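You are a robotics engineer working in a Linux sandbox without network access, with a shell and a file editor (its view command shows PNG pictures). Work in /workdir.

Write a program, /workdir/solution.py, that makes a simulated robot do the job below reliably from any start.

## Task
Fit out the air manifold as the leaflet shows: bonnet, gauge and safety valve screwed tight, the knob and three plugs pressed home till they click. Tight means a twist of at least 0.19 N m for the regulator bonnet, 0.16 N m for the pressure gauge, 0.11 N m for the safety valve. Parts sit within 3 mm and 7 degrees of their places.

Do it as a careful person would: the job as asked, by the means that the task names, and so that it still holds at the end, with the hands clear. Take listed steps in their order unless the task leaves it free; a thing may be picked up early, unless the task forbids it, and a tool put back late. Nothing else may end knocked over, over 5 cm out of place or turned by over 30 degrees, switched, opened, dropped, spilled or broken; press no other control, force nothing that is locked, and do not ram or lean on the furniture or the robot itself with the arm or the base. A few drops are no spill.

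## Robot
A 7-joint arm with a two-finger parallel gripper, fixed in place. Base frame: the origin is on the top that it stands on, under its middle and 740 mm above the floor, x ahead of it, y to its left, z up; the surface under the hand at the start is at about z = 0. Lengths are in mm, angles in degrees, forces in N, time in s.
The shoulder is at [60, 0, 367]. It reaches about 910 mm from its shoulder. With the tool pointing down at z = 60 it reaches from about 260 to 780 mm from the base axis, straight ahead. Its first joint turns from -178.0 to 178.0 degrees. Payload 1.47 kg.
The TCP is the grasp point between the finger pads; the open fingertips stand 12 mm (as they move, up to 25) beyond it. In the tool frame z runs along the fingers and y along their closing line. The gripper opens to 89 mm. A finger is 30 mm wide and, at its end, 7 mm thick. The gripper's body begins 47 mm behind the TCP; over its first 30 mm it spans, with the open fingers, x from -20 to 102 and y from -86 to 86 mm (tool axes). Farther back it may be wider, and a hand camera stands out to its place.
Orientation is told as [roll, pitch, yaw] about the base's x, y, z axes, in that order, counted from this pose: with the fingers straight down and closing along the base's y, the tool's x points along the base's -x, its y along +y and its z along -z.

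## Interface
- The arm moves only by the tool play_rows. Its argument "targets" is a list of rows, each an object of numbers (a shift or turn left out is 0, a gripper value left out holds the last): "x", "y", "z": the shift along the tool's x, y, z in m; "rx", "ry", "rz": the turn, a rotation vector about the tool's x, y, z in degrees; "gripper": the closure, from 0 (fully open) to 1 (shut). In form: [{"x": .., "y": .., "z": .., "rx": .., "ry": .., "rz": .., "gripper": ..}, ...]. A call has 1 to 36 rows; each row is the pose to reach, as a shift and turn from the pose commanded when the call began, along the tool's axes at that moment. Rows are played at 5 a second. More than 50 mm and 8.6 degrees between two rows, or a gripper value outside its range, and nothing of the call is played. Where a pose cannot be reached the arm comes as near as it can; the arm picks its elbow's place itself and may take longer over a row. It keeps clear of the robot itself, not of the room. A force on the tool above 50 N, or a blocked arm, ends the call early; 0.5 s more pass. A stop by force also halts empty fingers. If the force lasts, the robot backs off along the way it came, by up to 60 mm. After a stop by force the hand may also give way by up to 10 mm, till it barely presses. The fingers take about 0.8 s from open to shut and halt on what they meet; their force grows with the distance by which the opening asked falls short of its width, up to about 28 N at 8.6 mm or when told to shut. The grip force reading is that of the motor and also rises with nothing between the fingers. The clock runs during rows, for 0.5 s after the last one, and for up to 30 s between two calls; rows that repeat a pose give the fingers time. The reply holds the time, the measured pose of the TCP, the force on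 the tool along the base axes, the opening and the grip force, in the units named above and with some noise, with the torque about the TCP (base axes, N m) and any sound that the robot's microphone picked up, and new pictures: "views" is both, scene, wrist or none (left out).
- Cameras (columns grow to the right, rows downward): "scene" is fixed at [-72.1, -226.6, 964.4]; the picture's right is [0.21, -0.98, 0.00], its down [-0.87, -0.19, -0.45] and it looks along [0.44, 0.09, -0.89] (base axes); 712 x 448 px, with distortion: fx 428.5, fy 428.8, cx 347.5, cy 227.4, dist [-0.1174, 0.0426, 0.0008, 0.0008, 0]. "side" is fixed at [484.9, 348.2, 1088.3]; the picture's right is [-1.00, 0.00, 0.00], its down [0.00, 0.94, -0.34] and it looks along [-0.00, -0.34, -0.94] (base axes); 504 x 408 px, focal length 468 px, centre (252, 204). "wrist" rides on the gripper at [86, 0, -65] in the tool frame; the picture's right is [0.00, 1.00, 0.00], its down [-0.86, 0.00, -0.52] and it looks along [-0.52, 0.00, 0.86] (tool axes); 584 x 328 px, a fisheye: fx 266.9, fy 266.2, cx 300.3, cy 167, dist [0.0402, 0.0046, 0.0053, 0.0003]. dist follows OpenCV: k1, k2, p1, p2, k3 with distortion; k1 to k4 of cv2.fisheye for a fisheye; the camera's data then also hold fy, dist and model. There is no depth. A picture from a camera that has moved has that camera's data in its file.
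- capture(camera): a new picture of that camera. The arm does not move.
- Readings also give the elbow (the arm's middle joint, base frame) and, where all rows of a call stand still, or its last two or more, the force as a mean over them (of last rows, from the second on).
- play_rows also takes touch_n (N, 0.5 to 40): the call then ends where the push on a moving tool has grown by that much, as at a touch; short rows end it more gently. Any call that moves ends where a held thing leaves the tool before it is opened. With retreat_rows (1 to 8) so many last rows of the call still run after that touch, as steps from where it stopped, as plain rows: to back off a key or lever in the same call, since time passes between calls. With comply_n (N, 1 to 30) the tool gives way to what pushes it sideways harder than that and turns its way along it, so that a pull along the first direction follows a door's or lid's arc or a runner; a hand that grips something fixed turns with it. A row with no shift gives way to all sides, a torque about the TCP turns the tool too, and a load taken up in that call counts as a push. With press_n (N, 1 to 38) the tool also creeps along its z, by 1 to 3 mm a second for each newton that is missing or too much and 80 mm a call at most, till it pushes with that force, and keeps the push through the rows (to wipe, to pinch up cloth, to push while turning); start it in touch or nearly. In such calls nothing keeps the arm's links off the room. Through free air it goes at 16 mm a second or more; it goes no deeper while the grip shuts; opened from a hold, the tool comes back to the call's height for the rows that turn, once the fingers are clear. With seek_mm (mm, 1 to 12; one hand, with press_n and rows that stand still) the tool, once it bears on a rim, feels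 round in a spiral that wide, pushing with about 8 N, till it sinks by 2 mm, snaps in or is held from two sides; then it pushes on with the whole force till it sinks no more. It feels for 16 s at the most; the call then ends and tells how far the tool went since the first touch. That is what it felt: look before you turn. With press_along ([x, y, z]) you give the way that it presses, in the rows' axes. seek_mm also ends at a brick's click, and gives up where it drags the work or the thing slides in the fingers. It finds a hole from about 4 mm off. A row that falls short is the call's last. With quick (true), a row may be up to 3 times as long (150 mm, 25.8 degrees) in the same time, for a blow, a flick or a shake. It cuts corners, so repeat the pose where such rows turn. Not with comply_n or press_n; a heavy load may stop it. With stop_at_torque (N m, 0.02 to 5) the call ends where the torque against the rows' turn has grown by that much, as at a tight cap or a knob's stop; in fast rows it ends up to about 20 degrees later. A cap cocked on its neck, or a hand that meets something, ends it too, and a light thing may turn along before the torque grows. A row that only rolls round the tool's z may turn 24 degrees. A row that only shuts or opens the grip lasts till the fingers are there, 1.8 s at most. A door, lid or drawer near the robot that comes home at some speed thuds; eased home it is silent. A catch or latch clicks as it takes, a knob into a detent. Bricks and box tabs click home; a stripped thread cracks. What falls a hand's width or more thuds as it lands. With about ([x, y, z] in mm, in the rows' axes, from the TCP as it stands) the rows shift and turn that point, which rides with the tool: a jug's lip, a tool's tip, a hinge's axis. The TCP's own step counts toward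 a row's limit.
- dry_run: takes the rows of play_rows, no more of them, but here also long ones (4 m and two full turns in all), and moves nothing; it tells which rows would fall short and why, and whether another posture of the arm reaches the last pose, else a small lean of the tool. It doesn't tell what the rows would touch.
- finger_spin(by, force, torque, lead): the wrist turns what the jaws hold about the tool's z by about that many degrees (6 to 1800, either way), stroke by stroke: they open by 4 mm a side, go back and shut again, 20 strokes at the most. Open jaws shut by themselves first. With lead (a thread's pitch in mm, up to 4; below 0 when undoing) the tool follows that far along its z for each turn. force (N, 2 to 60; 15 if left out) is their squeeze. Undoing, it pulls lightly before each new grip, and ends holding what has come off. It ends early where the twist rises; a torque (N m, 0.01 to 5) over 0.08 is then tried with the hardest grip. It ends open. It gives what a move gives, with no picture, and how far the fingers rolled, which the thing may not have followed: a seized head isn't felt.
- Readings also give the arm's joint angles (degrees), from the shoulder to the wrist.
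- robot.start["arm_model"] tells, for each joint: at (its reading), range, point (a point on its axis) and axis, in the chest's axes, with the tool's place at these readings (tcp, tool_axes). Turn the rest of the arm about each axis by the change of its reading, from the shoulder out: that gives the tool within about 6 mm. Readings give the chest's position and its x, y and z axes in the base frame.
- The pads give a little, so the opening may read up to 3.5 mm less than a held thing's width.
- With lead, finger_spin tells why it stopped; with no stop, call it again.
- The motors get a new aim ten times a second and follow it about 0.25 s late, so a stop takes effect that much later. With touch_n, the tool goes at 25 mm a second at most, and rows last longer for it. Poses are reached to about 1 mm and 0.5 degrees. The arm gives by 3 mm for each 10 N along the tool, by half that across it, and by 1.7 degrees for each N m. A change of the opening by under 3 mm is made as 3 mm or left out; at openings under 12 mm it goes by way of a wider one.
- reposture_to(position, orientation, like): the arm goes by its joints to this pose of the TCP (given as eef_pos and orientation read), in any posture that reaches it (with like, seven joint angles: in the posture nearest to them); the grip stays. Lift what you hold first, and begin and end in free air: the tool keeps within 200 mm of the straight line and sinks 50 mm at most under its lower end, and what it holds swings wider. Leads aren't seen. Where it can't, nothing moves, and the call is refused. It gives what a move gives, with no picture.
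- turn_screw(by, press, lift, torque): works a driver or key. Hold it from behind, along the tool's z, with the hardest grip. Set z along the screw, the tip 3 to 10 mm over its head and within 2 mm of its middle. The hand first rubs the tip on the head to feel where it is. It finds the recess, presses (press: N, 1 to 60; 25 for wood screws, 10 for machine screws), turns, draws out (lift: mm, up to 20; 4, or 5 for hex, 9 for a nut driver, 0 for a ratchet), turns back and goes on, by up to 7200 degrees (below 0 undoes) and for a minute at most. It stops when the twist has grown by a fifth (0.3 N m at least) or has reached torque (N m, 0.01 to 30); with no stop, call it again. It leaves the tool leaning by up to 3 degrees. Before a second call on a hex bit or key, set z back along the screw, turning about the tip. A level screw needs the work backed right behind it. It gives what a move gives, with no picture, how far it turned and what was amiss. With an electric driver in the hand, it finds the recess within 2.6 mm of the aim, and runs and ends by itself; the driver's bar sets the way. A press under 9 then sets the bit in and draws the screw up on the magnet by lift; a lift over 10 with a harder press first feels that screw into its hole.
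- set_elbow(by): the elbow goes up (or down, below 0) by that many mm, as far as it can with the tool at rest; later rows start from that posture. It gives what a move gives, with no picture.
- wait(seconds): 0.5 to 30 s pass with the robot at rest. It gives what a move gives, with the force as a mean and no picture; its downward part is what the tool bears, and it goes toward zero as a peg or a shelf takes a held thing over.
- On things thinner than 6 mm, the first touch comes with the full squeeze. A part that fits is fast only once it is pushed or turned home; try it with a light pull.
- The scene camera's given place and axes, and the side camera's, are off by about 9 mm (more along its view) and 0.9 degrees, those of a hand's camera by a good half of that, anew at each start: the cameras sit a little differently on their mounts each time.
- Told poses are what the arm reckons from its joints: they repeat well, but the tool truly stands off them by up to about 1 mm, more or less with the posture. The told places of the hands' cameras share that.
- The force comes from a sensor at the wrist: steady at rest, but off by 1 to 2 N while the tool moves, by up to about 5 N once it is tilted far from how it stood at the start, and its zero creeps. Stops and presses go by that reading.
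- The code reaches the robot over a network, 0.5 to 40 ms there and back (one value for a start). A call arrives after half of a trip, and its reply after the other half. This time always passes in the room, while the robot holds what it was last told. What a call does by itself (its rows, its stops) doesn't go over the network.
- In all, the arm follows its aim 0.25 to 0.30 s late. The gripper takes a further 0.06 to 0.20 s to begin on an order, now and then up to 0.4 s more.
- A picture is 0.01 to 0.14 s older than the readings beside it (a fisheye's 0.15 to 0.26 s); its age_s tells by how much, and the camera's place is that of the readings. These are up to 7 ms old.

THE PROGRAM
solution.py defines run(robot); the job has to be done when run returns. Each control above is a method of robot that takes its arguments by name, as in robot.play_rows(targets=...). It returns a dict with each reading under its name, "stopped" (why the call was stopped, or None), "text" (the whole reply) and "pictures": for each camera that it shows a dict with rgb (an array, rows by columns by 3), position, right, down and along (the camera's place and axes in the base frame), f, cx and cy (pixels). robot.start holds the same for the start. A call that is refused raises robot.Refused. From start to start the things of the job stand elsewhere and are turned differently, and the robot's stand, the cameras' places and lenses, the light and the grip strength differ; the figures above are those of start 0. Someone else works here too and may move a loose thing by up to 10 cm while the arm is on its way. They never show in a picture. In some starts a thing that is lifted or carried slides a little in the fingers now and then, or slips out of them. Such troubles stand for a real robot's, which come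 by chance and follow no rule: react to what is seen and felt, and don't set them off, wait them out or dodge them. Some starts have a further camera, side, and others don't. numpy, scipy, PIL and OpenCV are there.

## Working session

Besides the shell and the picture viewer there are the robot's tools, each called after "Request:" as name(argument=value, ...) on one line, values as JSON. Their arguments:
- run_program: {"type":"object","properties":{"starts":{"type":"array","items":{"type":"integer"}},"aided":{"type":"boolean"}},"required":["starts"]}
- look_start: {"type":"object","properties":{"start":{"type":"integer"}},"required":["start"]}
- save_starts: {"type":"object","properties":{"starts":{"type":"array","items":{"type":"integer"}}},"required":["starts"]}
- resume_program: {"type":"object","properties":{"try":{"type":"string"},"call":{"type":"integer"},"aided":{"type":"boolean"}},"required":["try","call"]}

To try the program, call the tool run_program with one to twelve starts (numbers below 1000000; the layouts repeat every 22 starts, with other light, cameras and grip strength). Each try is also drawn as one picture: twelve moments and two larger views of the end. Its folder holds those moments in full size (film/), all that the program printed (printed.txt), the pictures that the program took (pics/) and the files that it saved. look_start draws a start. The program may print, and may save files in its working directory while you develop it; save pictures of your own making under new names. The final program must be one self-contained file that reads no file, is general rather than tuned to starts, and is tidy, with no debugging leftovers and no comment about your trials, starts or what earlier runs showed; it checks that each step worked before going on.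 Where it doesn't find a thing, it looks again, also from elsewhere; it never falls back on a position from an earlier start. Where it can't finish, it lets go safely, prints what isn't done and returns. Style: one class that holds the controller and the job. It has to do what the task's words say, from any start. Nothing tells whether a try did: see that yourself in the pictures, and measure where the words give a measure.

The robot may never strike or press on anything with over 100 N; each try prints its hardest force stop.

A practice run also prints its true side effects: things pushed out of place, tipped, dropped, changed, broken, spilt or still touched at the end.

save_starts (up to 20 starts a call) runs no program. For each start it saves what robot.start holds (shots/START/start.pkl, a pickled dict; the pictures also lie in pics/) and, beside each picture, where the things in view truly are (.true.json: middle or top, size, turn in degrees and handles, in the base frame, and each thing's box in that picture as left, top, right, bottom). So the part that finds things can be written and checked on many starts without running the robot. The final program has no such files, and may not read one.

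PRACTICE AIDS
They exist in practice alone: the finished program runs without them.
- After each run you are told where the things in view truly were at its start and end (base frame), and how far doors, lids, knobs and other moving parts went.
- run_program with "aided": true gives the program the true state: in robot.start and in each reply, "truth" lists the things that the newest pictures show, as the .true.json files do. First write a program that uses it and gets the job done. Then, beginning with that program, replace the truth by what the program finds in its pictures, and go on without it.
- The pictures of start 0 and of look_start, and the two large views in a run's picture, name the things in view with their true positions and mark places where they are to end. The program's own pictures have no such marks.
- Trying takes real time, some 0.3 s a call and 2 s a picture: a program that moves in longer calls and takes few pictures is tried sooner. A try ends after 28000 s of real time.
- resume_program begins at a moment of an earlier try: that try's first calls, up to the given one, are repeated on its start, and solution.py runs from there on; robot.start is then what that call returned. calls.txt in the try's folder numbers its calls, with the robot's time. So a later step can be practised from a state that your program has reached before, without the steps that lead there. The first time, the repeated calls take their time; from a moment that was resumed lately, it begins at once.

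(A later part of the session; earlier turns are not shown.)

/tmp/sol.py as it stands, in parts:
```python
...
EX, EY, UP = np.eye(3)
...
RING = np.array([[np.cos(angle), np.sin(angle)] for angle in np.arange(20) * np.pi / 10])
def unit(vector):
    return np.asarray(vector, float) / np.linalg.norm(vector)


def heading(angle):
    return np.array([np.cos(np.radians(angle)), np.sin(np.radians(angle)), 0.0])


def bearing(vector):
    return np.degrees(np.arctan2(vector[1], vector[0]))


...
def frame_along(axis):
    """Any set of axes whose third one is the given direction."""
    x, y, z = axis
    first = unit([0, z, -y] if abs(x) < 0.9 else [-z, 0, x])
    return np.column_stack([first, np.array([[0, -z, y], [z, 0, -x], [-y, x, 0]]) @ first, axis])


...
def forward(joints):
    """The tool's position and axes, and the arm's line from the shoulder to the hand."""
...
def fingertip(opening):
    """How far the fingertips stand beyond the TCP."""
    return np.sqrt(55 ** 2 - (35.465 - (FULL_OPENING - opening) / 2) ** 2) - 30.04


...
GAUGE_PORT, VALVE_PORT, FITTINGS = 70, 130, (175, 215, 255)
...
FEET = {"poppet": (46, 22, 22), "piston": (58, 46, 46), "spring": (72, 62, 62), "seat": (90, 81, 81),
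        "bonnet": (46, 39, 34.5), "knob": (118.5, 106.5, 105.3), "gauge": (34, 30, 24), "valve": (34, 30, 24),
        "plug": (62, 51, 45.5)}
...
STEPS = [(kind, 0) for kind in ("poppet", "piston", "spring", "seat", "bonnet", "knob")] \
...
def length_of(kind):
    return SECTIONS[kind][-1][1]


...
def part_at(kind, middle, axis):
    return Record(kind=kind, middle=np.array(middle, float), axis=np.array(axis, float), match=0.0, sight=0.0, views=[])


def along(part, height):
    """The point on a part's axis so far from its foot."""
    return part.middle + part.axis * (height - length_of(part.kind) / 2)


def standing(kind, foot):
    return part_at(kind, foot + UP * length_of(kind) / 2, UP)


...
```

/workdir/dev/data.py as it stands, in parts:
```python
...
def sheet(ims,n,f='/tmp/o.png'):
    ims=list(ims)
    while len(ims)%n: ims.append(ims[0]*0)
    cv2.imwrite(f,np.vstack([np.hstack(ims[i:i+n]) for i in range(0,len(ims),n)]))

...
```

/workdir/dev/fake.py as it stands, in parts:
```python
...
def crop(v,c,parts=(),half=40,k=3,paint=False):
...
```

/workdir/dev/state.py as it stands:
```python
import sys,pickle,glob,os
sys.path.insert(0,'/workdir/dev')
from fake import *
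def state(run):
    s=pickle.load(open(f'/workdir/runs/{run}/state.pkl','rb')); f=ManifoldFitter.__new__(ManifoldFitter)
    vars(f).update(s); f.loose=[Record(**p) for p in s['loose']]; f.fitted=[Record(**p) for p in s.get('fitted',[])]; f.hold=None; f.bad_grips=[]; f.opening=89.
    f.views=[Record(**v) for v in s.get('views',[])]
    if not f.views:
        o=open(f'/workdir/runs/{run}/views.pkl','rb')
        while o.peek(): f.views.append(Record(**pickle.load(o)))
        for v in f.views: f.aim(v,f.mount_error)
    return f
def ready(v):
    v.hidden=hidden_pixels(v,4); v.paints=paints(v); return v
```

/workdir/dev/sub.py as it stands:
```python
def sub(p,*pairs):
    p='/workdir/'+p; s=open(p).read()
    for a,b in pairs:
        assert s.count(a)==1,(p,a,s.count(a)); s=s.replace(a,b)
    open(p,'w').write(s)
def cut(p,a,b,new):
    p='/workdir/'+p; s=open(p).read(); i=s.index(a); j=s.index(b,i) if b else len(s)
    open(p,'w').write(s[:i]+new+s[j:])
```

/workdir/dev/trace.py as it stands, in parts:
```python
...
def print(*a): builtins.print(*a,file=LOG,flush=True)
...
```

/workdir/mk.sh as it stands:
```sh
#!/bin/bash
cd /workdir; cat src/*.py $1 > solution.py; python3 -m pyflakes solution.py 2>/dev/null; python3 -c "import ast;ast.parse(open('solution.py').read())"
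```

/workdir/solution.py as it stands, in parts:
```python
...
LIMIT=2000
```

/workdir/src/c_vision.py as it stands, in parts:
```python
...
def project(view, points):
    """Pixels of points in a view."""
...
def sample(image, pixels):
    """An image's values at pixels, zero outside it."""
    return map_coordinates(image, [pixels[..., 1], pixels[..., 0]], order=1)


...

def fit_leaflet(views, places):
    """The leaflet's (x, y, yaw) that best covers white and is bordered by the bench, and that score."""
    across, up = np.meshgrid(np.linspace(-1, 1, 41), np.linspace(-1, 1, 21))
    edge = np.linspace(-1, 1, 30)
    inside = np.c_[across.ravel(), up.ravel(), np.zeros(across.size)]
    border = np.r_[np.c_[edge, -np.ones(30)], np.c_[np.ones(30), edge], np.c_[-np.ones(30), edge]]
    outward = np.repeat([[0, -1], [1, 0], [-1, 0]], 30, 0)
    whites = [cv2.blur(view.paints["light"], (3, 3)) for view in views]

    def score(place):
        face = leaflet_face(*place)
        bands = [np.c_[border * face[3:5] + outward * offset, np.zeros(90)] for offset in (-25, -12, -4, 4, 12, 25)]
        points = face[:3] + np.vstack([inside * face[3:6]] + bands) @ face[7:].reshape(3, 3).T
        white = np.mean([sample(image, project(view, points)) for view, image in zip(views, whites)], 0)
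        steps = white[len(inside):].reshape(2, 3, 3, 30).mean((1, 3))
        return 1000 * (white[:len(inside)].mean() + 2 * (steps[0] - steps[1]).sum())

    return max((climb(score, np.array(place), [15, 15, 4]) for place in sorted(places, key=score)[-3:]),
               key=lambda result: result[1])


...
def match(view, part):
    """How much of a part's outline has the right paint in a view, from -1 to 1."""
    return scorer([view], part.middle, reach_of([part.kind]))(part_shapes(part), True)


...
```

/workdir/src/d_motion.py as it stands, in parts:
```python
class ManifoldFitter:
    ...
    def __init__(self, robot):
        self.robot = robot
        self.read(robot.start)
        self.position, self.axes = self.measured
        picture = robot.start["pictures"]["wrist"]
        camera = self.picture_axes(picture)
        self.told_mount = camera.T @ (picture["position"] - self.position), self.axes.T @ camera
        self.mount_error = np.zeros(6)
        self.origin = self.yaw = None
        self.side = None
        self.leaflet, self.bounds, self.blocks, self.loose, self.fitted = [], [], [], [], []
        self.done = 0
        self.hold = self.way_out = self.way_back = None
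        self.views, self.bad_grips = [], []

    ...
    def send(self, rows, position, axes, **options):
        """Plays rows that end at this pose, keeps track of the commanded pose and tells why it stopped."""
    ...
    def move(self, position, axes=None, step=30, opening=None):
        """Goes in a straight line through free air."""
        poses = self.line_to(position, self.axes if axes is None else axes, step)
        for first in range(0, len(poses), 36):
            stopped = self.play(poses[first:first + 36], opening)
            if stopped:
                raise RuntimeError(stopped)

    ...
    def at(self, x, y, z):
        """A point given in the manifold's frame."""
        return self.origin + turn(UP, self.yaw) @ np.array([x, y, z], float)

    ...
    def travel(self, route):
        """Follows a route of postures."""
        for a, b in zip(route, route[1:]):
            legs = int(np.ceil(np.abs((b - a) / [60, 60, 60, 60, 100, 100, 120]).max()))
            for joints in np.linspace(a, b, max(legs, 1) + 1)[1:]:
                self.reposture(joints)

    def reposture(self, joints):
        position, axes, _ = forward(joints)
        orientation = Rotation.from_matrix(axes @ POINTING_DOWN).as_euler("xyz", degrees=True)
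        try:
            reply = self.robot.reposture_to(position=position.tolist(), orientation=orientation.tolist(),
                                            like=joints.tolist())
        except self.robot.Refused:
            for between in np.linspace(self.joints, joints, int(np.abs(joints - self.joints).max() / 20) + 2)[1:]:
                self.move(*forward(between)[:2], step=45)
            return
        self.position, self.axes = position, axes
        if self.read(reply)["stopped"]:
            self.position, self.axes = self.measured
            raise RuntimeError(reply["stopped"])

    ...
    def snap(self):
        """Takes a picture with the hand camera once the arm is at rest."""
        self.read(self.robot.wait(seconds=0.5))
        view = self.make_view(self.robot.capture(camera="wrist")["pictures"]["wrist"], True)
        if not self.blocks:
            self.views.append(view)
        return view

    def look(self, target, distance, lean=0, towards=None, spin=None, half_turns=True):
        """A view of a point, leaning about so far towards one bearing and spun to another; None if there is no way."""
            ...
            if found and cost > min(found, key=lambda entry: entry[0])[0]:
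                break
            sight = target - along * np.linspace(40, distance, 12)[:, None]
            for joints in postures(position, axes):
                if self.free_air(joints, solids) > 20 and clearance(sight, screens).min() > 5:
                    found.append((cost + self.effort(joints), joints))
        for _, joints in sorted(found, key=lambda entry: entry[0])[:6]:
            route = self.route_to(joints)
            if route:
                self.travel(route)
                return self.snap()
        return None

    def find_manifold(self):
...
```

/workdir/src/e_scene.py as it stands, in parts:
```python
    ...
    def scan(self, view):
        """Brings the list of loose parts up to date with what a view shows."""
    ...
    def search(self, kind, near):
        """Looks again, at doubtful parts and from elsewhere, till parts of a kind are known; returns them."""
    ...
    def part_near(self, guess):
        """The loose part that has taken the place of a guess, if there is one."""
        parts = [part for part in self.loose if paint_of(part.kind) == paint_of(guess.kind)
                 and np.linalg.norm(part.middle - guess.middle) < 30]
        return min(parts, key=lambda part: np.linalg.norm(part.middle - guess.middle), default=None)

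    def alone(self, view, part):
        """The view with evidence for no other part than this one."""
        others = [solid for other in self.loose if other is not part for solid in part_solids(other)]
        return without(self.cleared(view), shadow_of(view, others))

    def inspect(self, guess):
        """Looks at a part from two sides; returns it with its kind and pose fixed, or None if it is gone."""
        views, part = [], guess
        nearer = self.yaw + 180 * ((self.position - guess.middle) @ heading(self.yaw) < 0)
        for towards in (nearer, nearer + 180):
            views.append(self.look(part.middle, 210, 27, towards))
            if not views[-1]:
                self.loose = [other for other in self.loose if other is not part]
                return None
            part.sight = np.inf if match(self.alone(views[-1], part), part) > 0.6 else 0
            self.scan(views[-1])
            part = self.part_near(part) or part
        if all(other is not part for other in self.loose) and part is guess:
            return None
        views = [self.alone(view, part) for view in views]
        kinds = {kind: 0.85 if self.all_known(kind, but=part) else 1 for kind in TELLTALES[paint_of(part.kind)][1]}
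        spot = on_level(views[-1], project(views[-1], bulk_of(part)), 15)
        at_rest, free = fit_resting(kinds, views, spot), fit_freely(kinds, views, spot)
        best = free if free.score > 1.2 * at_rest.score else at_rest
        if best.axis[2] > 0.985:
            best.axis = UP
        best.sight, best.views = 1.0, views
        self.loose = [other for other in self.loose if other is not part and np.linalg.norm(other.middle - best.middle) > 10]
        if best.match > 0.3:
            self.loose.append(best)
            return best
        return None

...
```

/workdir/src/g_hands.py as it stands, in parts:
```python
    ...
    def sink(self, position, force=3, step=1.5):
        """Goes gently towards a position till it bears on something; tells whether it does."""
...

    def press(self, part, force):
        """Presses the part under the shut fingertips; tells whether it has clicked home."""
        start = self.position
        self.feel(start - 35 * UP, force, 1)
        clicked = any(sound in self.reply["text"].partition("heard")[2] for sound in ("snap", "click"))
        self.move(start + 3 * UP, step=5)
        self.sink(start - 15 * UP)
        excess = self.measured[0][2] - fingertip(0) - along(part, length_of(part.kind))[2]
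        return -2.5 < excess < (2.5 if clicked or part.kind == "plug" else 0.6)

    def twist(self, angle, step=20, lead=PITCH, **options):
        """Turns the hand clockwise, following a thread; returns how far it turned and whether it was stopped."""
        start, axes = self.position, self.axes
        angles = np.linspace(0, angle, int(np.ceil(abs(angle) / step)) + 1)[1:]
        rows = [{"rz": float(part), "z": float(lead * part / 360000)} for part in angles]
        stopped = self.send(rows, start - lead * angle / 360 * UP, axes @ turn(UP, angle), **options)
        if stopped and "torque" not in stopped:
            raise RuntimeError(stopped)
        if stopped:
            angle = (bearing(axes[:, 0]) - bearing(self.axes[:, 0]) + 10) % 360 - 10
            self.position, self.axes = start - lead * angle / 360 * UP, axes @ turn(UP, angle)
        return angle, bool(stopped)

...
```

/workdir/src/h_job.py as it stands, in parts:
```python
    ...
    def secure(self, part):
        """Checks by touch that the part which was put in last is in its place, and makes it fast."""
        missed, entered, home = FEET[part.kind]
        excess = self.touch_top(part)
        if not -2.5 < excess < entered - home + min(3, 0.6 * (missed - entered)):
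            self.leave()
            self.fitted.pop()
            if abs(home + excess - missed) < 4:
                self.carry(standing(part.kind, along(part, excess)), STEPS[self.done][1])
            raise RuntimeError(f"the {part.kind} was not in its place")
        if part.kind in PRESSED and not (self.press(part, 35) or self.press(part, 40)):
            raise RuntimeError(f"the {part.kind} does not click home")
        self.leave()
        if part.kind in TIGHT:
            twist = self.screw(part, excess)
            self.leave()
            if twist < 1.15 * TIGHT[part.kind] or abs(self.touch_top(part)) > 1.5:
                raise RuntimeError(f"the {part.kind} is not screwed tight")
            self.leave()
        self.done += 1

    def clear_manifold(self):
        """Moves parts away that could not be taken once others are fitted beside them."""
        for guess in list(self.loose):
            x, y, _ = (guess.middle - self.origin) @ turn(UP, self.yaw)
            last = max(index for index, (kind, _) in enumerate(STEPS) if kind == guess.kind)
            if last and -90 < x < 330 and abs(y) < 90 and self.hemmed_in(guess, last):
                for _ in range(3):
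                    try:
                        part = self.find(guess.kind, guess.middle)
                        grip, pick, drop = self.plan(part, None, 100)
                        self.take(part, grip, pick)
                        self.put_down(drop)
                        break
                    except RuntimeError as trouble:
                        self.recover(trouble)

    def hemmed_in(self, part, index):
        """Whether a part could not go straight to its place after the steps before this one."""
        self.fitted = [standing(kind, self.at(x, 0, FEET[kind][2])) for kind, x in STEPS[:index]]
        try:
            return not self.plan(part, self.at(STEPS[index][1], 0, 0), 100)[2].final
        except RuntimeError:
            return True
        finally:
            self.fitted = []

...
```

View /tmp/o.png

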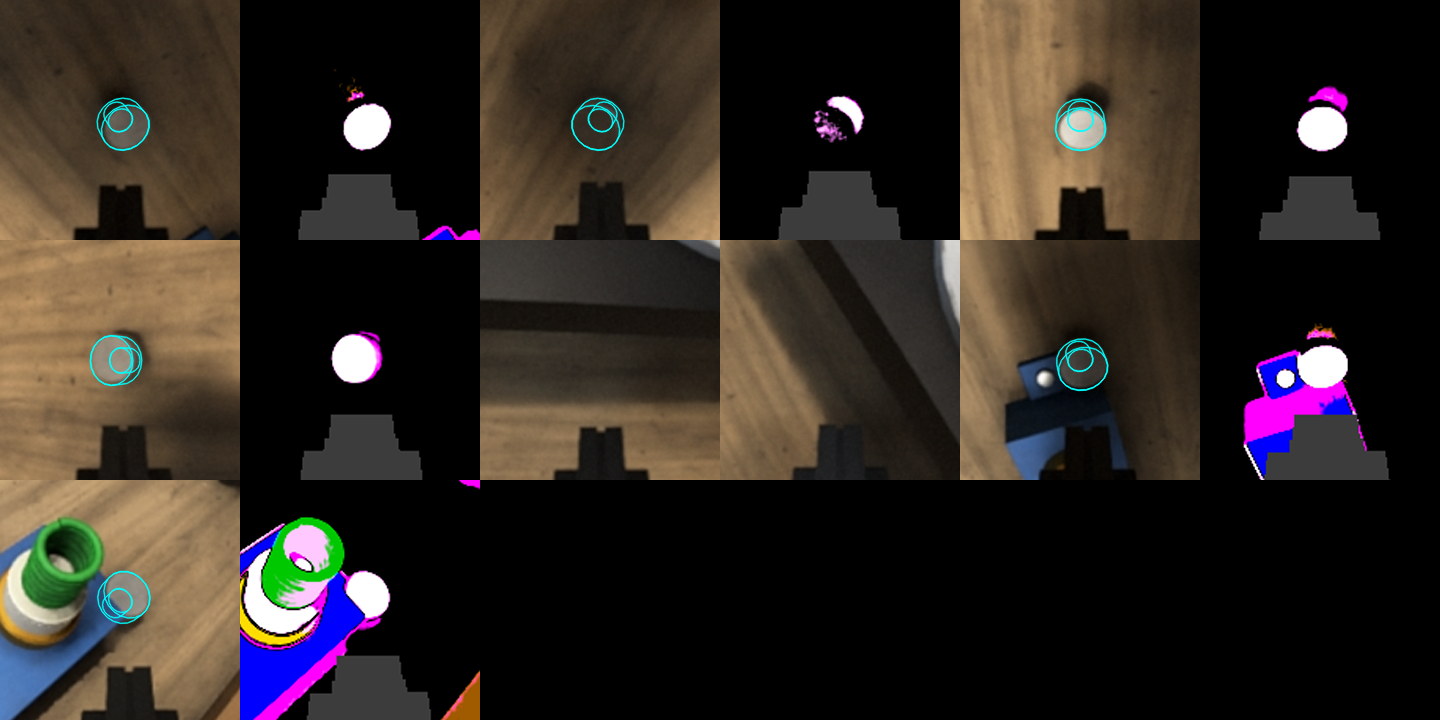

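```bash
cd /workdir && cat > /tmp/t9.py <<'E'
import sys; sys.path.insert(0,'/workdir/dev')
from state import *
ims=[]
f=state('026_start50')
for a,b,c in [(390,402,[168,112,10]),(414,426,[409,498,20]),(441,451,[298,385,20]),(470,481,[120,645,10]),(617,629,[-20,645,10]),(786,796,[300,385,10])]:
  vs=[v for v in f.views if a<v.call<=b][:3]
  ims+=[crop(v,np.array(c,float),[],30,4) for v in vs]+[np.zeros((240,240,3),np.uint8)]*(3-len(vs))
for r in (44,45,47,48,49,51,52,53,54):
  f=state(f'026_start{r}')
  vs=[(v,np.array(t['centre'])) for v in f.views for t in v.truth if t['name'].endswith('knob') and abs(np.linalg.norm(v.origin-t['centre'])-210)<8 and (unit(t['centre']-v.origin)@v.axes[:,2])>0.995][:2]
  ims+=[crop(v,c,[],30,4) for v,c in vs]
sheet(ims,6)
E
python3 /tmp/t9.py
```

```text
(no output)
```

View /tmp/o.png

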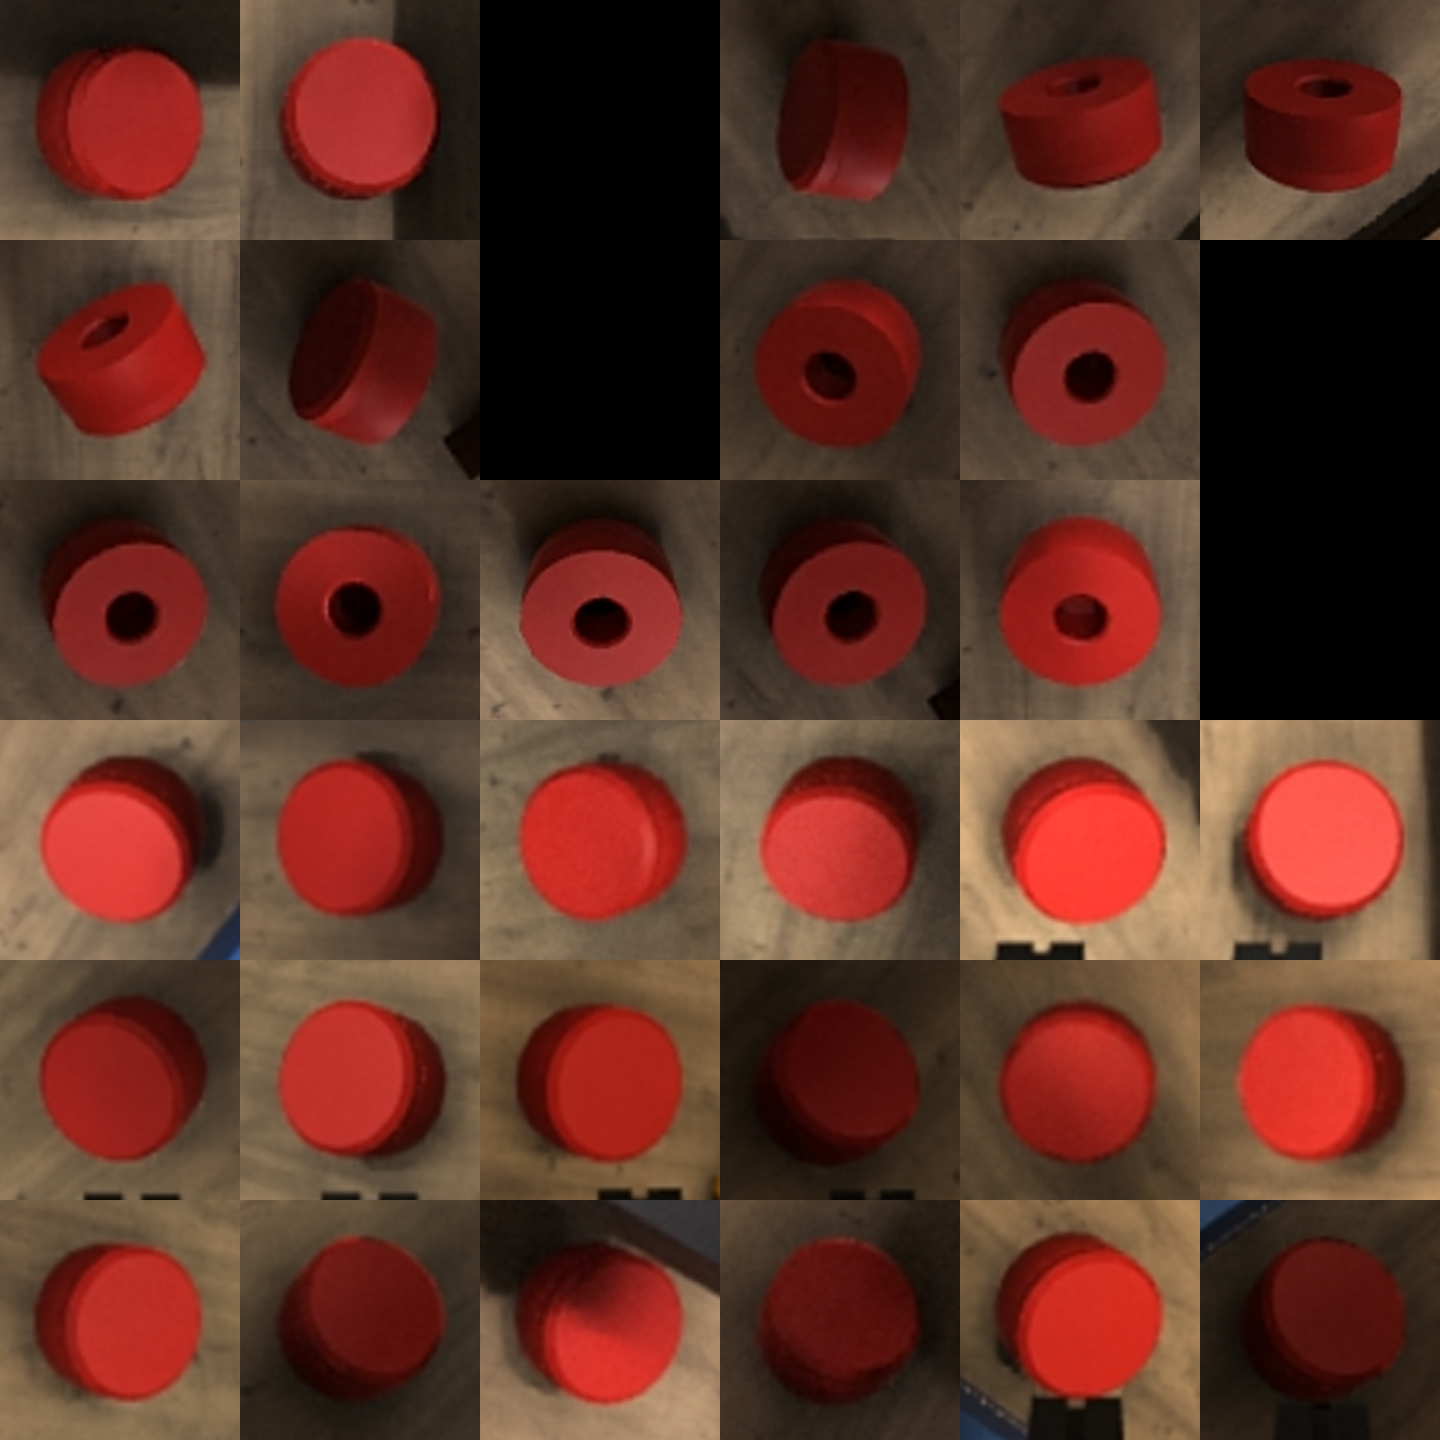

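```bash
cd /workdir && grep -h "poppet" runs/026_start45/log.txt | grep "inspect\|plan" | cut -c1-200; cat > /tmp/t9.py <<'E'
import sys; sys.path.insert(0,'/workdir/dev')
from state import *
ims=[]
for r in (45,44,47):
  f=state(f'026_start{r}')
  vs=[(v,np.array(t['centre']),t) for v in f.views for t in v.truth if t['name'].endswith('poppet') and np.linalg.norm(v.origin-t['centre'])<220 and (unit(t['centre']-v.origin)@v.axes[:,2])>0.9 and v.call<220][:12 if r==45 else 3]
  print([(v.call,t['tilt']) for v,c,t in vs])
  ims+=[crop(v,c,[],24,5) for v,c,t in vs]
sheet(ims,6); print(vs[0][2])
E
python3 /tmp/t9.py
```

```text
TRUE [829.0, 130.0, 18.0] d[-0.2 -0.3  0. ] tilt 0 #62-70 t100 inspect(<poppet [828.8 129.6  18. ] ax[  0   0 100] m0.61>) -> <poppet [828.8 129.7  18. ] ax[  0   0 100] m0.73>
#70-70 t100 plan(<poppet [828.8 129.7  18. ] ax[  0   0 100] m0.73> [519.6 222.5  -0.2] 100) -> (<grip sl-20 w12 c8 tipH15> <at [826.1 130.5  38.5] q[  12   71    0   49  -13   43 -145] op26 c19> <at 
TRUE [321.0, 350.0, 18.0] d[ 0.4 -0.6  0. ] tilt 0 #94-101 t148 inspect(<poppet [321.6 349.8  18. ] ax[  0   0 100] m1.00>) -> <poppet [321.4 349.4  18. ] ax[  0   0 100] m0.69>
#101-101 t148 plan(<poppet [321.4 349.4  18. ] ax[  0   0 100] m0.69> [519.6 222.5  -0.2] 200) -> (<grip sl0 w12 c24 tipH28> <at [321.4 349.4  52.9] q[ 53  17   0 136   0  27 -82] op26 c9> <final [519
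TRUE [326.0, 322.0, 6.0] d[-0.6 -0.3  0. ] tilt 90 #139-145 t208 inspect(<poppet [325.2 321.8   6. ] ax[-72 -69   0] m0.72>) -> <poppet [325.4 321.7   6. ] ax[-73 -68   0] m0.75>
#145-145 t208 plan(<poppet [325.4 321.7   6. ] ax[-73 -68   0] m0.75> [519.6 222.5  -0.2] 100) -> (<grip sl-90 w12 c8 tipH17> <at [326.1 322.4  26.9] q[ 50  19   0 140   0  21   7] op26 c18> <at [320.
TRUE [323.0, 350.0, 6.0] d[-0.1  0.2  0. ] tilt 90 #165-171 t246 inspect(<poppet [321.6 349.8   6. ] ax[ 87 -50   0] m1.00>) -> <poppet [322.9 350.2   6. ] ax[ 87 -50   0] m0.77>
#171-171 t246 plan(<poppet [322.9 350.2   6. ] ax[ 87 -50   0] m0.77> [519.6 222.5  -0.2] 200) -> (<grip sl-30 w12 c54 tipH10> <at [334.9 343.4  27.4] q[  29   45    0  107   49   77 -156] op26 c20> <
TRUE [322.0, 350.0, 18.0] d[-0.1 -0.1  0. ] tilt 0 #197-203 t288 inspect(<poppet [321.6 349.8  18. ] ax[  0   0 100] m1.00>) -> <poppet [321.9 349.9  18. ] ax[  0   0 100] m0.71>
#203-203 t288 plan(<poppet [321.9 349.9  18. ] ax[  0   0 100] m0.71> [519.6 222.5  -0.2] 300) -> (<grip sl0 w12 c24 tipH28> <at [321.9 349.9  52.9] q[  53   17    0  136    0   27 -127] op26 c8> <fin
[(66, 0), (70, 0), (78, 0), (85, 0), (89, 0), (97, 0), (101, 0), (107, 0), (114, 0), (142, 90), (145, 90), (150, 90)]
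[(114, 0), (117, 0), (122, 0)]
[(92, 0), (95, 0), (101, 0)]
{'name': 'valve poppet', 'centre': [234.0, -391.0, 18.0], 'size': [12.0, 12.0, 36.0], 'yaw': 142.0, 'tilt': 0, 'foot_top_z': [0.0, 36.0]}
```

View /tmp/o.png

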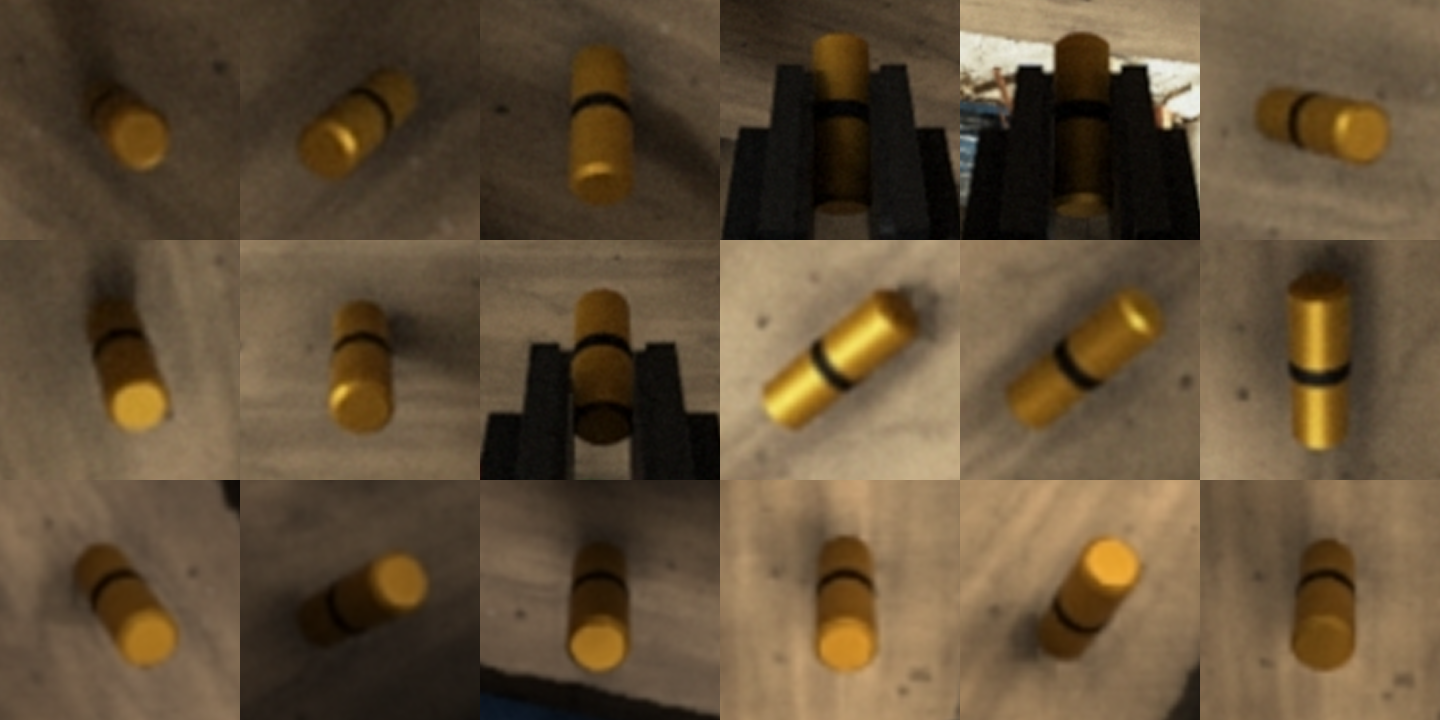

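```bash
cd /workdir && cat > /tmp/e.py <<'E'
import sys; sys.path.insert(0,'/workdir/dev')
from sub import *
sub('src/c_vision.py',('''def fit_leaflet(''','''def foot_mark(view, part):
    """How clearly a view shows the dark mark by which a part's foot is told: the poppet's seal, the knob's bore."""
    way, red = unit(view.origin - part.middle), np.log(view.rgb[..., 0] + 8.0)
    if part.kind == "poppet":
        heights = np.arange(9, 27.1, 0.5)
        side = along(part, heights[:, None]) + 6 * unit(way - part.axis * (way @ part.axis))
        shades = sample(red, project(view, side))
        return np.median(shades) - shades[np.abs(heights - 14.5) < 2.6].min()
    ring = RING @ frame_along(part.axis)[:, :2].T
    face, bore = (np.median(sample(red, project(view, along(part, 0) + radius * ring))) for radius in (12, 3))
    return (face - bore - 0.25) * (way @ part.axis < -0.2)


def wrong_way_round(views, part):
    """Whether a part whose outline is the same both ways has its foot at the other end."""
    turned = part_at(part.kind, part.middle, -part.axis)
    return part.kind in ("poppet", "knob") and \\
        sum(foot_mark(view, turned) - foot_mark(view, part) for view in views) > 0.3 * part.axis[2]


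def fit_leaflet('''))
cut('src/e_scene.py','        views, part = [], guess\n','        views = [self.alone(view, part) for view in views]','''        views, part = [], guess
        way = bearing(guess.axis) if guess.kind == "knob" and abs(guess.axis[2]) < 0.5 else self.yaw
        way += 180 * ((self.position - guess.middle) @ heading(way) < 0)
        for side in (0, 180, 90, -90):
            view = self.look(part.middle, 210, 27, way + side)
            if view:
                part.sight = np.inf if match(self.alone(view, part), part) > 0.6 else 0
                self.scan(view)
                if self.part_near(part):
                    views, part = views + [view], self.part_near(part)
            if len(views) == 2 or (side and not views):
                break
        if len(views) < 2:
            self.loose = [other for other in self.loose if other is not part]
            return None
''')
sub('src/e_scene.py',('''        best.sight, best.views = 1.0, views
''','''        if wrong_way_round(views, best):
            best.axis = -best.axis
        best.sight, best.views = 1.0, views
'''))
sub('src/d_motion.py',('''        except self.robot.Refused:
            for between in np.linspace(self.joints, joints, int(np.abs(joints - self.joints).max() / 20) + 2)[1:]:
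                self.move(*forward(between)[:2], step=45)
            return
''','''        except self.robot.Refused:
            if np.abs(joints - self.joints).max() < 20 or not halvings:
                return self.move(position, axes)
            self.reposture((self.joints + joints) / 2, halvings - 1)
            return self.reposture(joints, halvings - 1)
'''),
('''    def reposture(self, joints):
''','''    def reposture(self, joints, halvings=2):
        """Goes to a posture; where that is refused, in shorter legs and at last in a straight line."""
'''),
('''            if route:
                self.travel(route)
                return self.snap()
''','''            if route:
                with contextlib.suppress(RuntimeError):
                    self.travel(route)
                    return self.snap()
'''))
sub('src/h_job.py',('''            if last and -90 < x < 330 and abs(y) < 90 and self.hemmed_in(guess, last):''',
'''            nearer = guess.middle + 2.5 * unit(self.at(np.clip(x, 0, FITTINGS[-1]), 0, guess.middle[2]) - guess.middle)
            if last and -90 < x < 330 and abs(y) < 90 and self.hemmed_in(guess, nearer, last):'''),
('''    def hemmed_in(self, part, index):
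        """Whether a part could not go straight to its place after the steps before this one."""
        self.fitted = [standing(kind, self.at(x, 0, FEET[kind][2])) for kind, x in STEPS[:index]]
''','''    def hemmed_in(self, part, middle, index):
        """Whether a part with its middle here could not go straight to its place after the steps before this one."""
        self.fitted = [standing(kind, self.at(x, 0, FEET[kind][2])) for kind, x in STEPS[:index]]
        seen, part.middle = part.middle, middle
'''),
('''            self.fitted = []
''','''            self.fitted, part.middle = [], seen
'''))
cut('src/g_hands.py','    def press','    def twist','''    def press(self, part):
        """Presses the part under the shut fingertips; tells whether it has clicked home."""
        start = self.position
        self.send([{"z": 0.0}] * 15, start, self.axes, press_n=37)
        print(self.reply["text"], start, self.position)
        clicked = any(sound in self.reply["text"].partition("heard")[2] for sound in ("snap", "click"))
        self.move(start + 3 * UP, step=5)
        print(self.reply["text"][:200], self.position)
        self.position = self.measured[0]
        self.sink(start - 15 * UP)
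        excess = self.measured[0][2] - fingertip(0) - along(part, length_of(part.kind))[2]
        return -2.5 < excess < (2.5 if clicked or part.kind == "plug" else 0.6)

''')
sub('src/h_job.py',("(self.press(part, 35) or self.press(part, 40))","(self.press(part) or self.press(part))"))
E
python3 /tmp/e.py; cat > /tmp/t9.py <<'E'
import sys; sys.path.insert(0,'/workdir/dev')
from state import *
import re
for r in (44,45,47,48,49,50,51,52,53,54):
  f=state(f'026_start{r}'); out=[]
  for l in open(f'/workdir/runs/026_start{r}/log.txt'):
    m=re.search(r'tilt (\d+) #(\d+)-(\d+) .*-> <(knob|poppet) \[(.*?)\] ax\[(.*?)\]',l)
    if m:
      vs=[v for v in f.views if int(m[2])<v.call<=int(m[3])]; p=part_at(m[4],np.array(m[5].split(),float),unit(np.array(m[6].split(),float))); q=part_at(p.kind,p.middle,-p.axis)
      out.append(f"{m[4]} {m[1]} {np.array([foot_mark(v,q)-foot_mark(v,p) for v in vs])}")
  print(r,'; '.join(out))
E
python3 /tmp/t9.py
```

```text
44 knob 0 [-0.26 -0.28]; poppet 0 [ 0.23 -0.35]; knob 0 [-0.25 -0.25]
45 poppet 0 [-0.09  0.19]; poppet 0 [-0.07 -0.21]; poppet 90 [-0.38 -0.4 ]; poppet 90 [-0.14  0.27]; poppet 0 [0.01 0.34]; knob 0 [-0.27 -0.25]
47 poppet 0 [ 0.04 -0.16]; knob 0 [-0.25 -0.25]; knob 0 [-0.25 -0.26]
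48 poppet 0 [-0.22 -0.01]; poppet 0 [-0.03 -0.12]; knob 0 [-0.23 -0.25]
49 poppet 0 [-0.06 -0.53]; knob 0 [-0.25 -0.25]
50 poppet 0 [ 0.04 -0.42]; knob 0 [-0.24 -0.27]; knob 90 [ 0.24 -0.07]; knob 90 [0.18 0.25]; knob 180 [0.57 1.29]; knob 180 [1.38 1.51]; knob 180 [1.21 0.53]; knob 180 [0.48 1.23]
51 poppet 0 [-0.13  0.17]; knob 0 [-0.26 -0.25]
52 poppet 0 [ 0.27 -0.74]; knob 0 [-0.25 -0.24]; knob 0 [-0.25 -0.24]
53 poppet 0 [ 0.33 -0.  ]; knob 0 [-0.17 -0.23]; knob 0 [-0.25 -0.25]
54 poppet 0 [-0.35 -0.31]; poppet 0 [-0.11  0.24]; knob 0 [-0.25 -0.22]
```

```bash
cd /workdir && cat > /tmp/t9.py <<'E'
import sys; sys.path.insert(0,'/workdir/dev')
from state import *
import re
ims=[]
for r in (44,45,47,48,49,50,51,52,53,54):
  f=state(f'026_start{r}'); out=[]
  for l in open(f'/workdir/runs/026_start{r}/log.txt'):
    m=re.search(r'tilt (\d+) #(\d+)-(\d+) .*-> <(poppet) \[(.*?)\] ax\[(.*?)\]',l)
    if m:
      vs=[v for v in f.views if int(m[2])<v.call<=int(m[3])]; p=part_at(m[4],np.array(m[5].split(),float),unit(np.array(m[6].split(),float)))
      for v in vs:
        way=unit(v.origin-p.middle); h=np.arange(6,30,.25)
        s=sample(np.log(v.rgb[...,0]+8.),project(v,along(p,h[:,None])+6*unit(way-p.axis*(way@p.axis))))
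        out.append(f"{m[1]}:{h[s.argmin()]:.1f}({np.median(s)-s.min():.2f})")
        if r in(44,45,52,53): ims.append(crop(v,p.middle,[p],20,6))
  print(r,' '.join(out))
sheet(ims,6)
E
python3 /tmp/t9.py
```

```text
44 0:18.8(0.72) 0:17.2(0.58)
45 0:16.2(0.28) 0:18.5(0.73) 0:18.5(0.81) 0:18.0(0.87) 90:18.0(1.47) 90:17.8(1.67) 90:18.0(1.65) 90:18.2(1.79) 0:17.5(0.71) 0:19.2(0.90)
47 0:18.0(0.88) 0:17.5(0.75)
48 0:15.5(0.42) 0:18.5(0.75) 0:18.0(1.00) 0:17.2(0.75)
49 0:17.8(0.35) 0:17.0(0.89)
50 0:18.2(1.20) 0:17.5(0.98)
51 0:17.2(0.51) 0:19.2(0.60)
52 0:18.8(0.72) 0:16.5(0.87)
53 0:18.5(0.64) 0:17.8(0.67)
54 0:12.8(0.37) 0:16.8(0.75) 0:17.5(0.70) 0:18.0(0.75)
```

View /tmp/o.png

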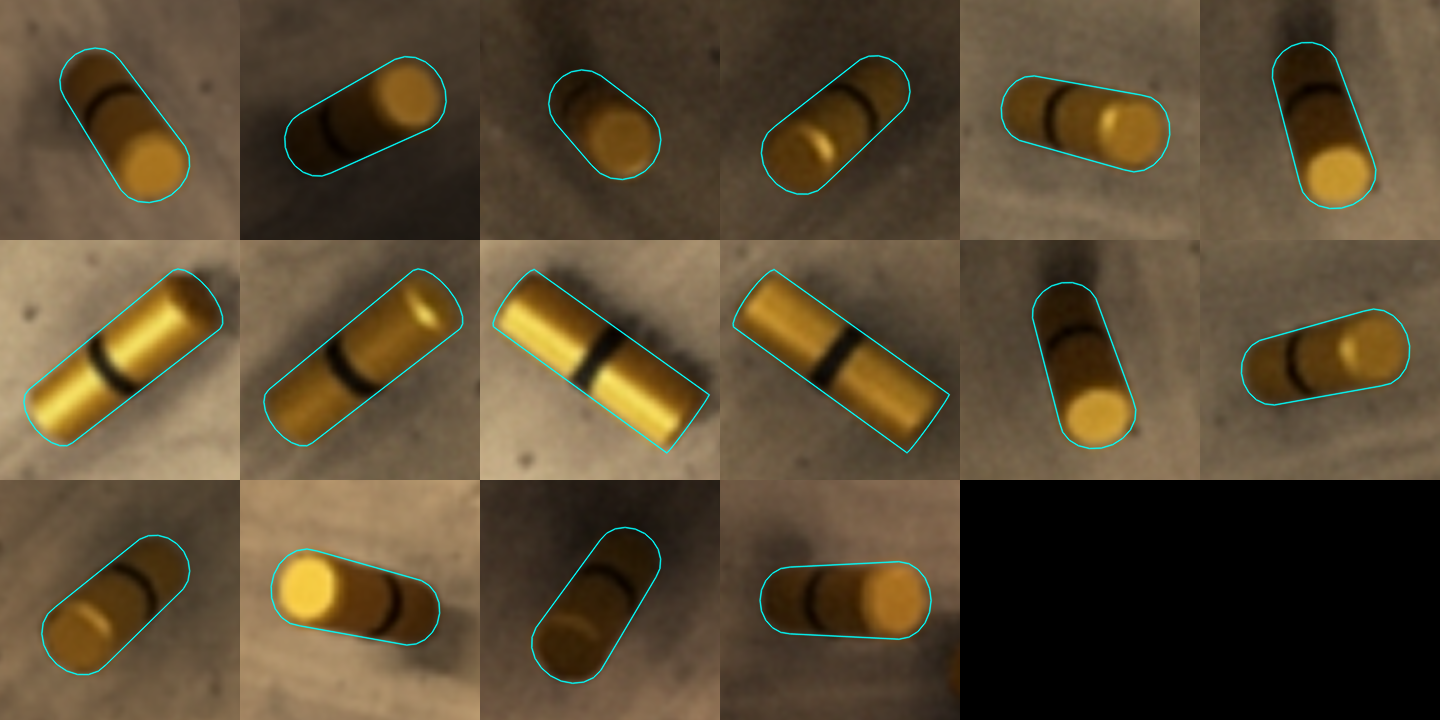

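```bash
cd /workdir && cat > /tmp/e.py <<'E'
import sys; sys.path.insert(0,'/workdir/dev')
from sub import *
cut('src/c_vision.py','def foot_mark','def fit_leaflet','''def bore_shown(views, knob, end):
    """How much the views speak for the knob's dark bore being at this end of its axis, 1 or -1."""
    middle, ring = knob.middle + end * knob.axis * length_of("knob") / 2, RING @ frame_along(knob.axis)[:, :2].T
    total = 0.0
    for view in views:
        if end * knob.axis @ unit(view.origin - middle) > 0.2:
            face, bore = (np.median(sample(view.rgb[..., 0] + 8.0, project(view, middle + radius * ring))) for radius in (12, 3))
            total += np.log(face / bore) - 0.22
    return total


''')
sub('src/e_scene.py',('''        if wrong_way_round(views, best):
''','''        if best.kind == "knob" and bore_shown(views, best, 1) > bore_shown(views, best, -1):
'''))
E
python3 /tmp/e.py; cat > dev/x2.py <<'E'

FIRST=8; LIMIT=330
E
./mk.sh "dev/trace.py dev/x2.py"
```

```text
(no output)
```

Request:
run_program(starts=[48,54], aided=true)

```text
start 48: the program ran to its end; ended at 325 s after 235 calls; force stops 0; side effects: none; picture: runs/027_start48/film.png
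truly, at the start (base frame, mm): valve poppet middle [445.0, 307.0, 18.0], turned 14.0 degrees; nylon piston middle [567.0, 614.0, 13.0], turned 131.0 degrees; coil spring middle [322.0, 374.0, 14.0], turned -167.0 degrees; spring seat middle [510.0, 322.0, 9.0], turned 166.0 degrees; regulator bonnet middle [588.0, 454.0, 21.0], turned -109.0 degrees; regulator knob middle [258.0, 353.0, 10.0], turned 153.0 degrees; pressure gauge middle [675.0, 323.0, 21.0], turned -51.0 degrees; safety valve middle [595.0, 366.0, 17.0], turned 151.0 degrees; blanking plug middle [271.0, 59.0, 9.0], turned -106.0 degrees; blanking plug middle [451.0, 56.0, 9.0], turned -139.0 degrees; blanking plug middle [459.0, 139.0, 9.0], turned 163.0 degrees
truly, at the end (base frame, mm): valve poppet middle [445.0, 307.0, 18.0], turned 14.0 degrees; nylon piston middle [567.0, 614.0, 13.0], turned 131.0 degrees; coil spring middle [322.0, 374.0, 14.0], turned -167.0 degrees; spring seat middle [510.0, 322.0, 9.0], turned 166.0 degrees; regulator bonnet middle [279.0, 521.0, 42.0], turned 0.0 degrees; regulator knob middle [258.0, 353.0, 10.0], turned 153.0 degrees; pressure gauge middle [675.0, 323.0, 21.0], turned -51.0 degrees; safety valve middle [595.0, 366.0, 17.0], turned 151.0 degrees; blanking plug middle [340.0, 255.0, 65.0], turned -45.0 degrees; blanking plug middle [368.0, 283.0, 65.0], turned -31.0 degrees; blanking plug middle [396.0, 311.0, 65.0], turned -26.0 degrees; plug block middle [424.0, 170.0, 12.0], turned -135.0 degrees; drilled block middle [651.0, 360.0, 9.0], turned -125.0 degrees; leaflet middle [704.0, 118.0, 133.0], turned -132.0 degrees
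Done: the manifold is fitted out.
 calls 235 t 325.0 cpu 32 MB 336

start 54: the program ran to its end; ended at 330 s after 235 calls; force stops 0; side effects: am plug1 is still touched; picture: runs/027_start54/film.png
truly, at the start (base frame, mm): valve poppet middle [770.0, 173.0, 18.0], turned -24.0 degrees; nylon piston middle [303.0, 235.0, 13.0], turned -63.0 degrees; coil spring middle [534.0, 434.0, 14.0], turned 112.0 degrees; spring seat middle [676.0, 363.0, 9.0], turned -12.0 degrees; regulator bonnet middle [784.0, 309.0, 21.0], turned -15.0 degrees; regulator knob middle [352.0, 138.0, 10.0], turned -82.0 degrees; pressure gauge middle [461.0, 356.0, 21.0], turned -174.0 degrees; safety valve middle [610.0, 227.0, 11.0], turned 154.0 degrees; blanking plug middle [397.0, -153.0, 9.0], turned 27.0 degrees; blanking plug middle [172.0, -92.0, 9.0], turned -107.0 degrees; blanking plug middle [213.0, 43.0, 9.0], turned 164.0 degrees; plug block middle [389.0, -78.0, 12.0], turned -135.0 degrees; drilled block middle [587.0, 120.0, 9.0], turned -135.0 degrees; leaflet middle [596.0, -185.0, 133.0], turned -138.0 degrees
truly, at the end (base frame, mm): valve poppet middle [770.0, 173.0, 18.0], turned -24.0 degrees; nylon piston middle [303.0, 235.0, 13.0], turned -63.0 degrees; coil spring middle [534.0, 434.0, 14.0], turned 112.0 degrees; spring seat middle [676.0, 363.0, 9.0], turned -12.0 degrees; regulator bonnet middle [784.0, 309.0, 21.0], turned -15.0 degrees; regulator knob middle [352.0, 138.0, 10.0], turned -82.0 degrees; pressure gauge middle [461.0, 356.0, 21.0], turned -174.0 degrees; safety valve middle [610.0, 227.0, 11.0], turned 154.0 degrees; blanking plug middle [333.0, 35.0, 65.0], turned -50.0 degrees; blanking plug middle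 [304.0, 7.0, 69.0], turned 136.0 degrees; blanking plug middle [361.0, 64.0, 65.0], turned -86.0 degrees; plug block middle [389.0, -78.0, 12.0], turned -135.0 degrees; drilled block middle [587.0, 120.0, 9.0], turned -135.0 degrees; leaflet middle [596.0, -185.0, 133.0], turned -138.0 degrees
    if s.t>LIMIT: raise TimeoutError('LIMIT')
TimeoutError: LIMIT
 calls 235 t 330.1 cpu 31 MB 337
```

```bash
cd /workdir; grep -A26 "touch_top" runs/027_start48/log.txt | head -24 | cut -c1-330; for s in 48 54; do grep -h "heard\|press(\|^eef_pos\|^force\|touch_top" runs/027_start$s/log.txt | cut -c1-100; done
```

```text
#147-153 t209 touch_top(<plug [396.1 310.6  64.7] ax[  0   0 100] m0.00>) -> 4.69
   #154 play_rows None ['heard: snap'] [-11.6, -10.5, 38.0]
time_s: 212.6
eef_pos: [397.0, 311.7, 108.3]
orientation: [0.0, 0.3, 17.4]
force: [-11.6, -10.5, 38.0]
mean force: [-9.99, -9.04, 32.9]
ft_torque: [-0.39, 0.37, -0.01]
grip_width: 0.0
grip_force: 21.7
joint angles: [38.7, 21.3, 3.8, 130.7, -2.7, 28.4, -152.7]
elbow: [179.0, 100.1, 620.9]
joints allow a turn about the tool's z of: [360.0, -60.0]
chest position: [-0.3, -0.1, 367.0]
chest axes: [[1.0, 0.0, 0.0005], [0.0, 1.0, 0.0004], [-0.0005, -0.0004, 1.0]]
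heard: snap [396.1 310.6 113.1] [396.1 310.6 113.1]
time_s: 213.3
eef_pos: [397.0, 311.7, 108.4]
orientation: [0.0, 0.2, 17.4]
force: [-9.4, -8.5, 31.3]
ft_torque: [-0.32, 0.29, -0.01]
grip_width: 0.0
grip_force: 21.6
joint angles: [38.7, 21.2, 3.9, 13 [396.1 310.6 116.1]
#147-153 t209 touch_top(<plug [396.1 310.6  64.7] ax[  0   0 100] m0.00>) -> 4.69
   #154 play_rows None ['heard: snap'] [-11.6, -10.5, 38.0]
eef_pos: [397.0, 311.7, 108.3]
force: [-11.6, -10.5, 38.0]
heard: snap [396.1 310.6 113.1] [396.1 310.6 113.1]
eef_pos: [397.0, 311.7, 108.4]
force: [-9.4, -8.5, 31.3]
#153-156 t214 press(<plug [396.1 310.6  64.7] ax[  0   0 100] m0.00>) -> True
#185-191 t263 touch_top(<plug [367.8 282.3  64.7] ax[  0   0 100] m0.00>) -> 4.89
   #192 play_rows None ['heard: snap'] [-11.0, -9.9, 38.2]
eef_pos: [368.8, 283.5, 108.3]
force: [-11.0, -9.9, 38.2]
heard: snap [367.8 282.3 113.3] [367.8 282.3 113.3]
eef_pos: [368.8, 283.5, 108.3]
force: [-8.8, -7.8, 31.0]
#191-194 t268 press(<plug [367.8 282.3  64.7] ax[  0   0 100] m0.00>) -> True
#224-230 t317 touch_top(<plug [339.5 254.1  64.7] ax[  0   0 100] m0.00>) -> 4.59
   #231 play_rows None ['heard: snap'] [-9.6, -8.4, 36.6]
eef_pos: [340.5, 255.3, 108.2]
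force: [-9.6, -8.4, 36.6]
heard: snap [339.5 254.1 113. ] [339.5 254.1 113. ]
eef_pos: [340.5, 255.3, 108.2]
force: [-7.5, -6.3, 28.6]
#230-233 t322 press(<plug [339.5 254.1  64.7] ax[  0   0 100] m0.00>) -> True
#95-101 t133 touch_top(<plug [359.2  63.2  64.5] ax[  0   0 100] m0.00>) -> 4.44
   #102 play_rows None ['heard: snap'] [-11.8, -0.2, 37.1]
eef_pos: [360.5, 63.9, 107.6]
force: [-11.8, -0.2, 37.1]
heard: snap [359.2  63.2 112.7] [359.2  63.2 112.7]
eef_pos: [360.4, 63.9, 107.6]
force: [-9.2, 0.6, 28.7]
#101-104 t138 press(<plug [359.2  63.2  64.5] ax[  0   0 100] m0.00>) -> True
#164-169 t231 touch_top(<plug [330.9  35.   64.5] ax[  0   0 100] m0.00>) -> 4.54
   #170 play_rows None ['heard: snap'] [-11.4, -0.5, 36.4]
eef_pos: [331.4, 35.1, 107.6]
force: [-11.4, -0.5, 36.4]
heard: snap [330.9  35.  112.8] [330.9  35.  112.8]
eef_pos: [331.3, 35.1, 107.6]
force: [-8.5, -0.2, 27.2]
#169-172 t236 press(<plug [330.9  35.   64.5] ax[  0   0 100] m0.00>) -> True
#231 t330 touch_top(<plug [302.6   6.7  64.5] ax[  0   0 100] m0.00>) RAISED TimeoutError('LIMIT')
    excess = self.touch_top(part)
  File "solution.py", line 1485, in touch_top
```

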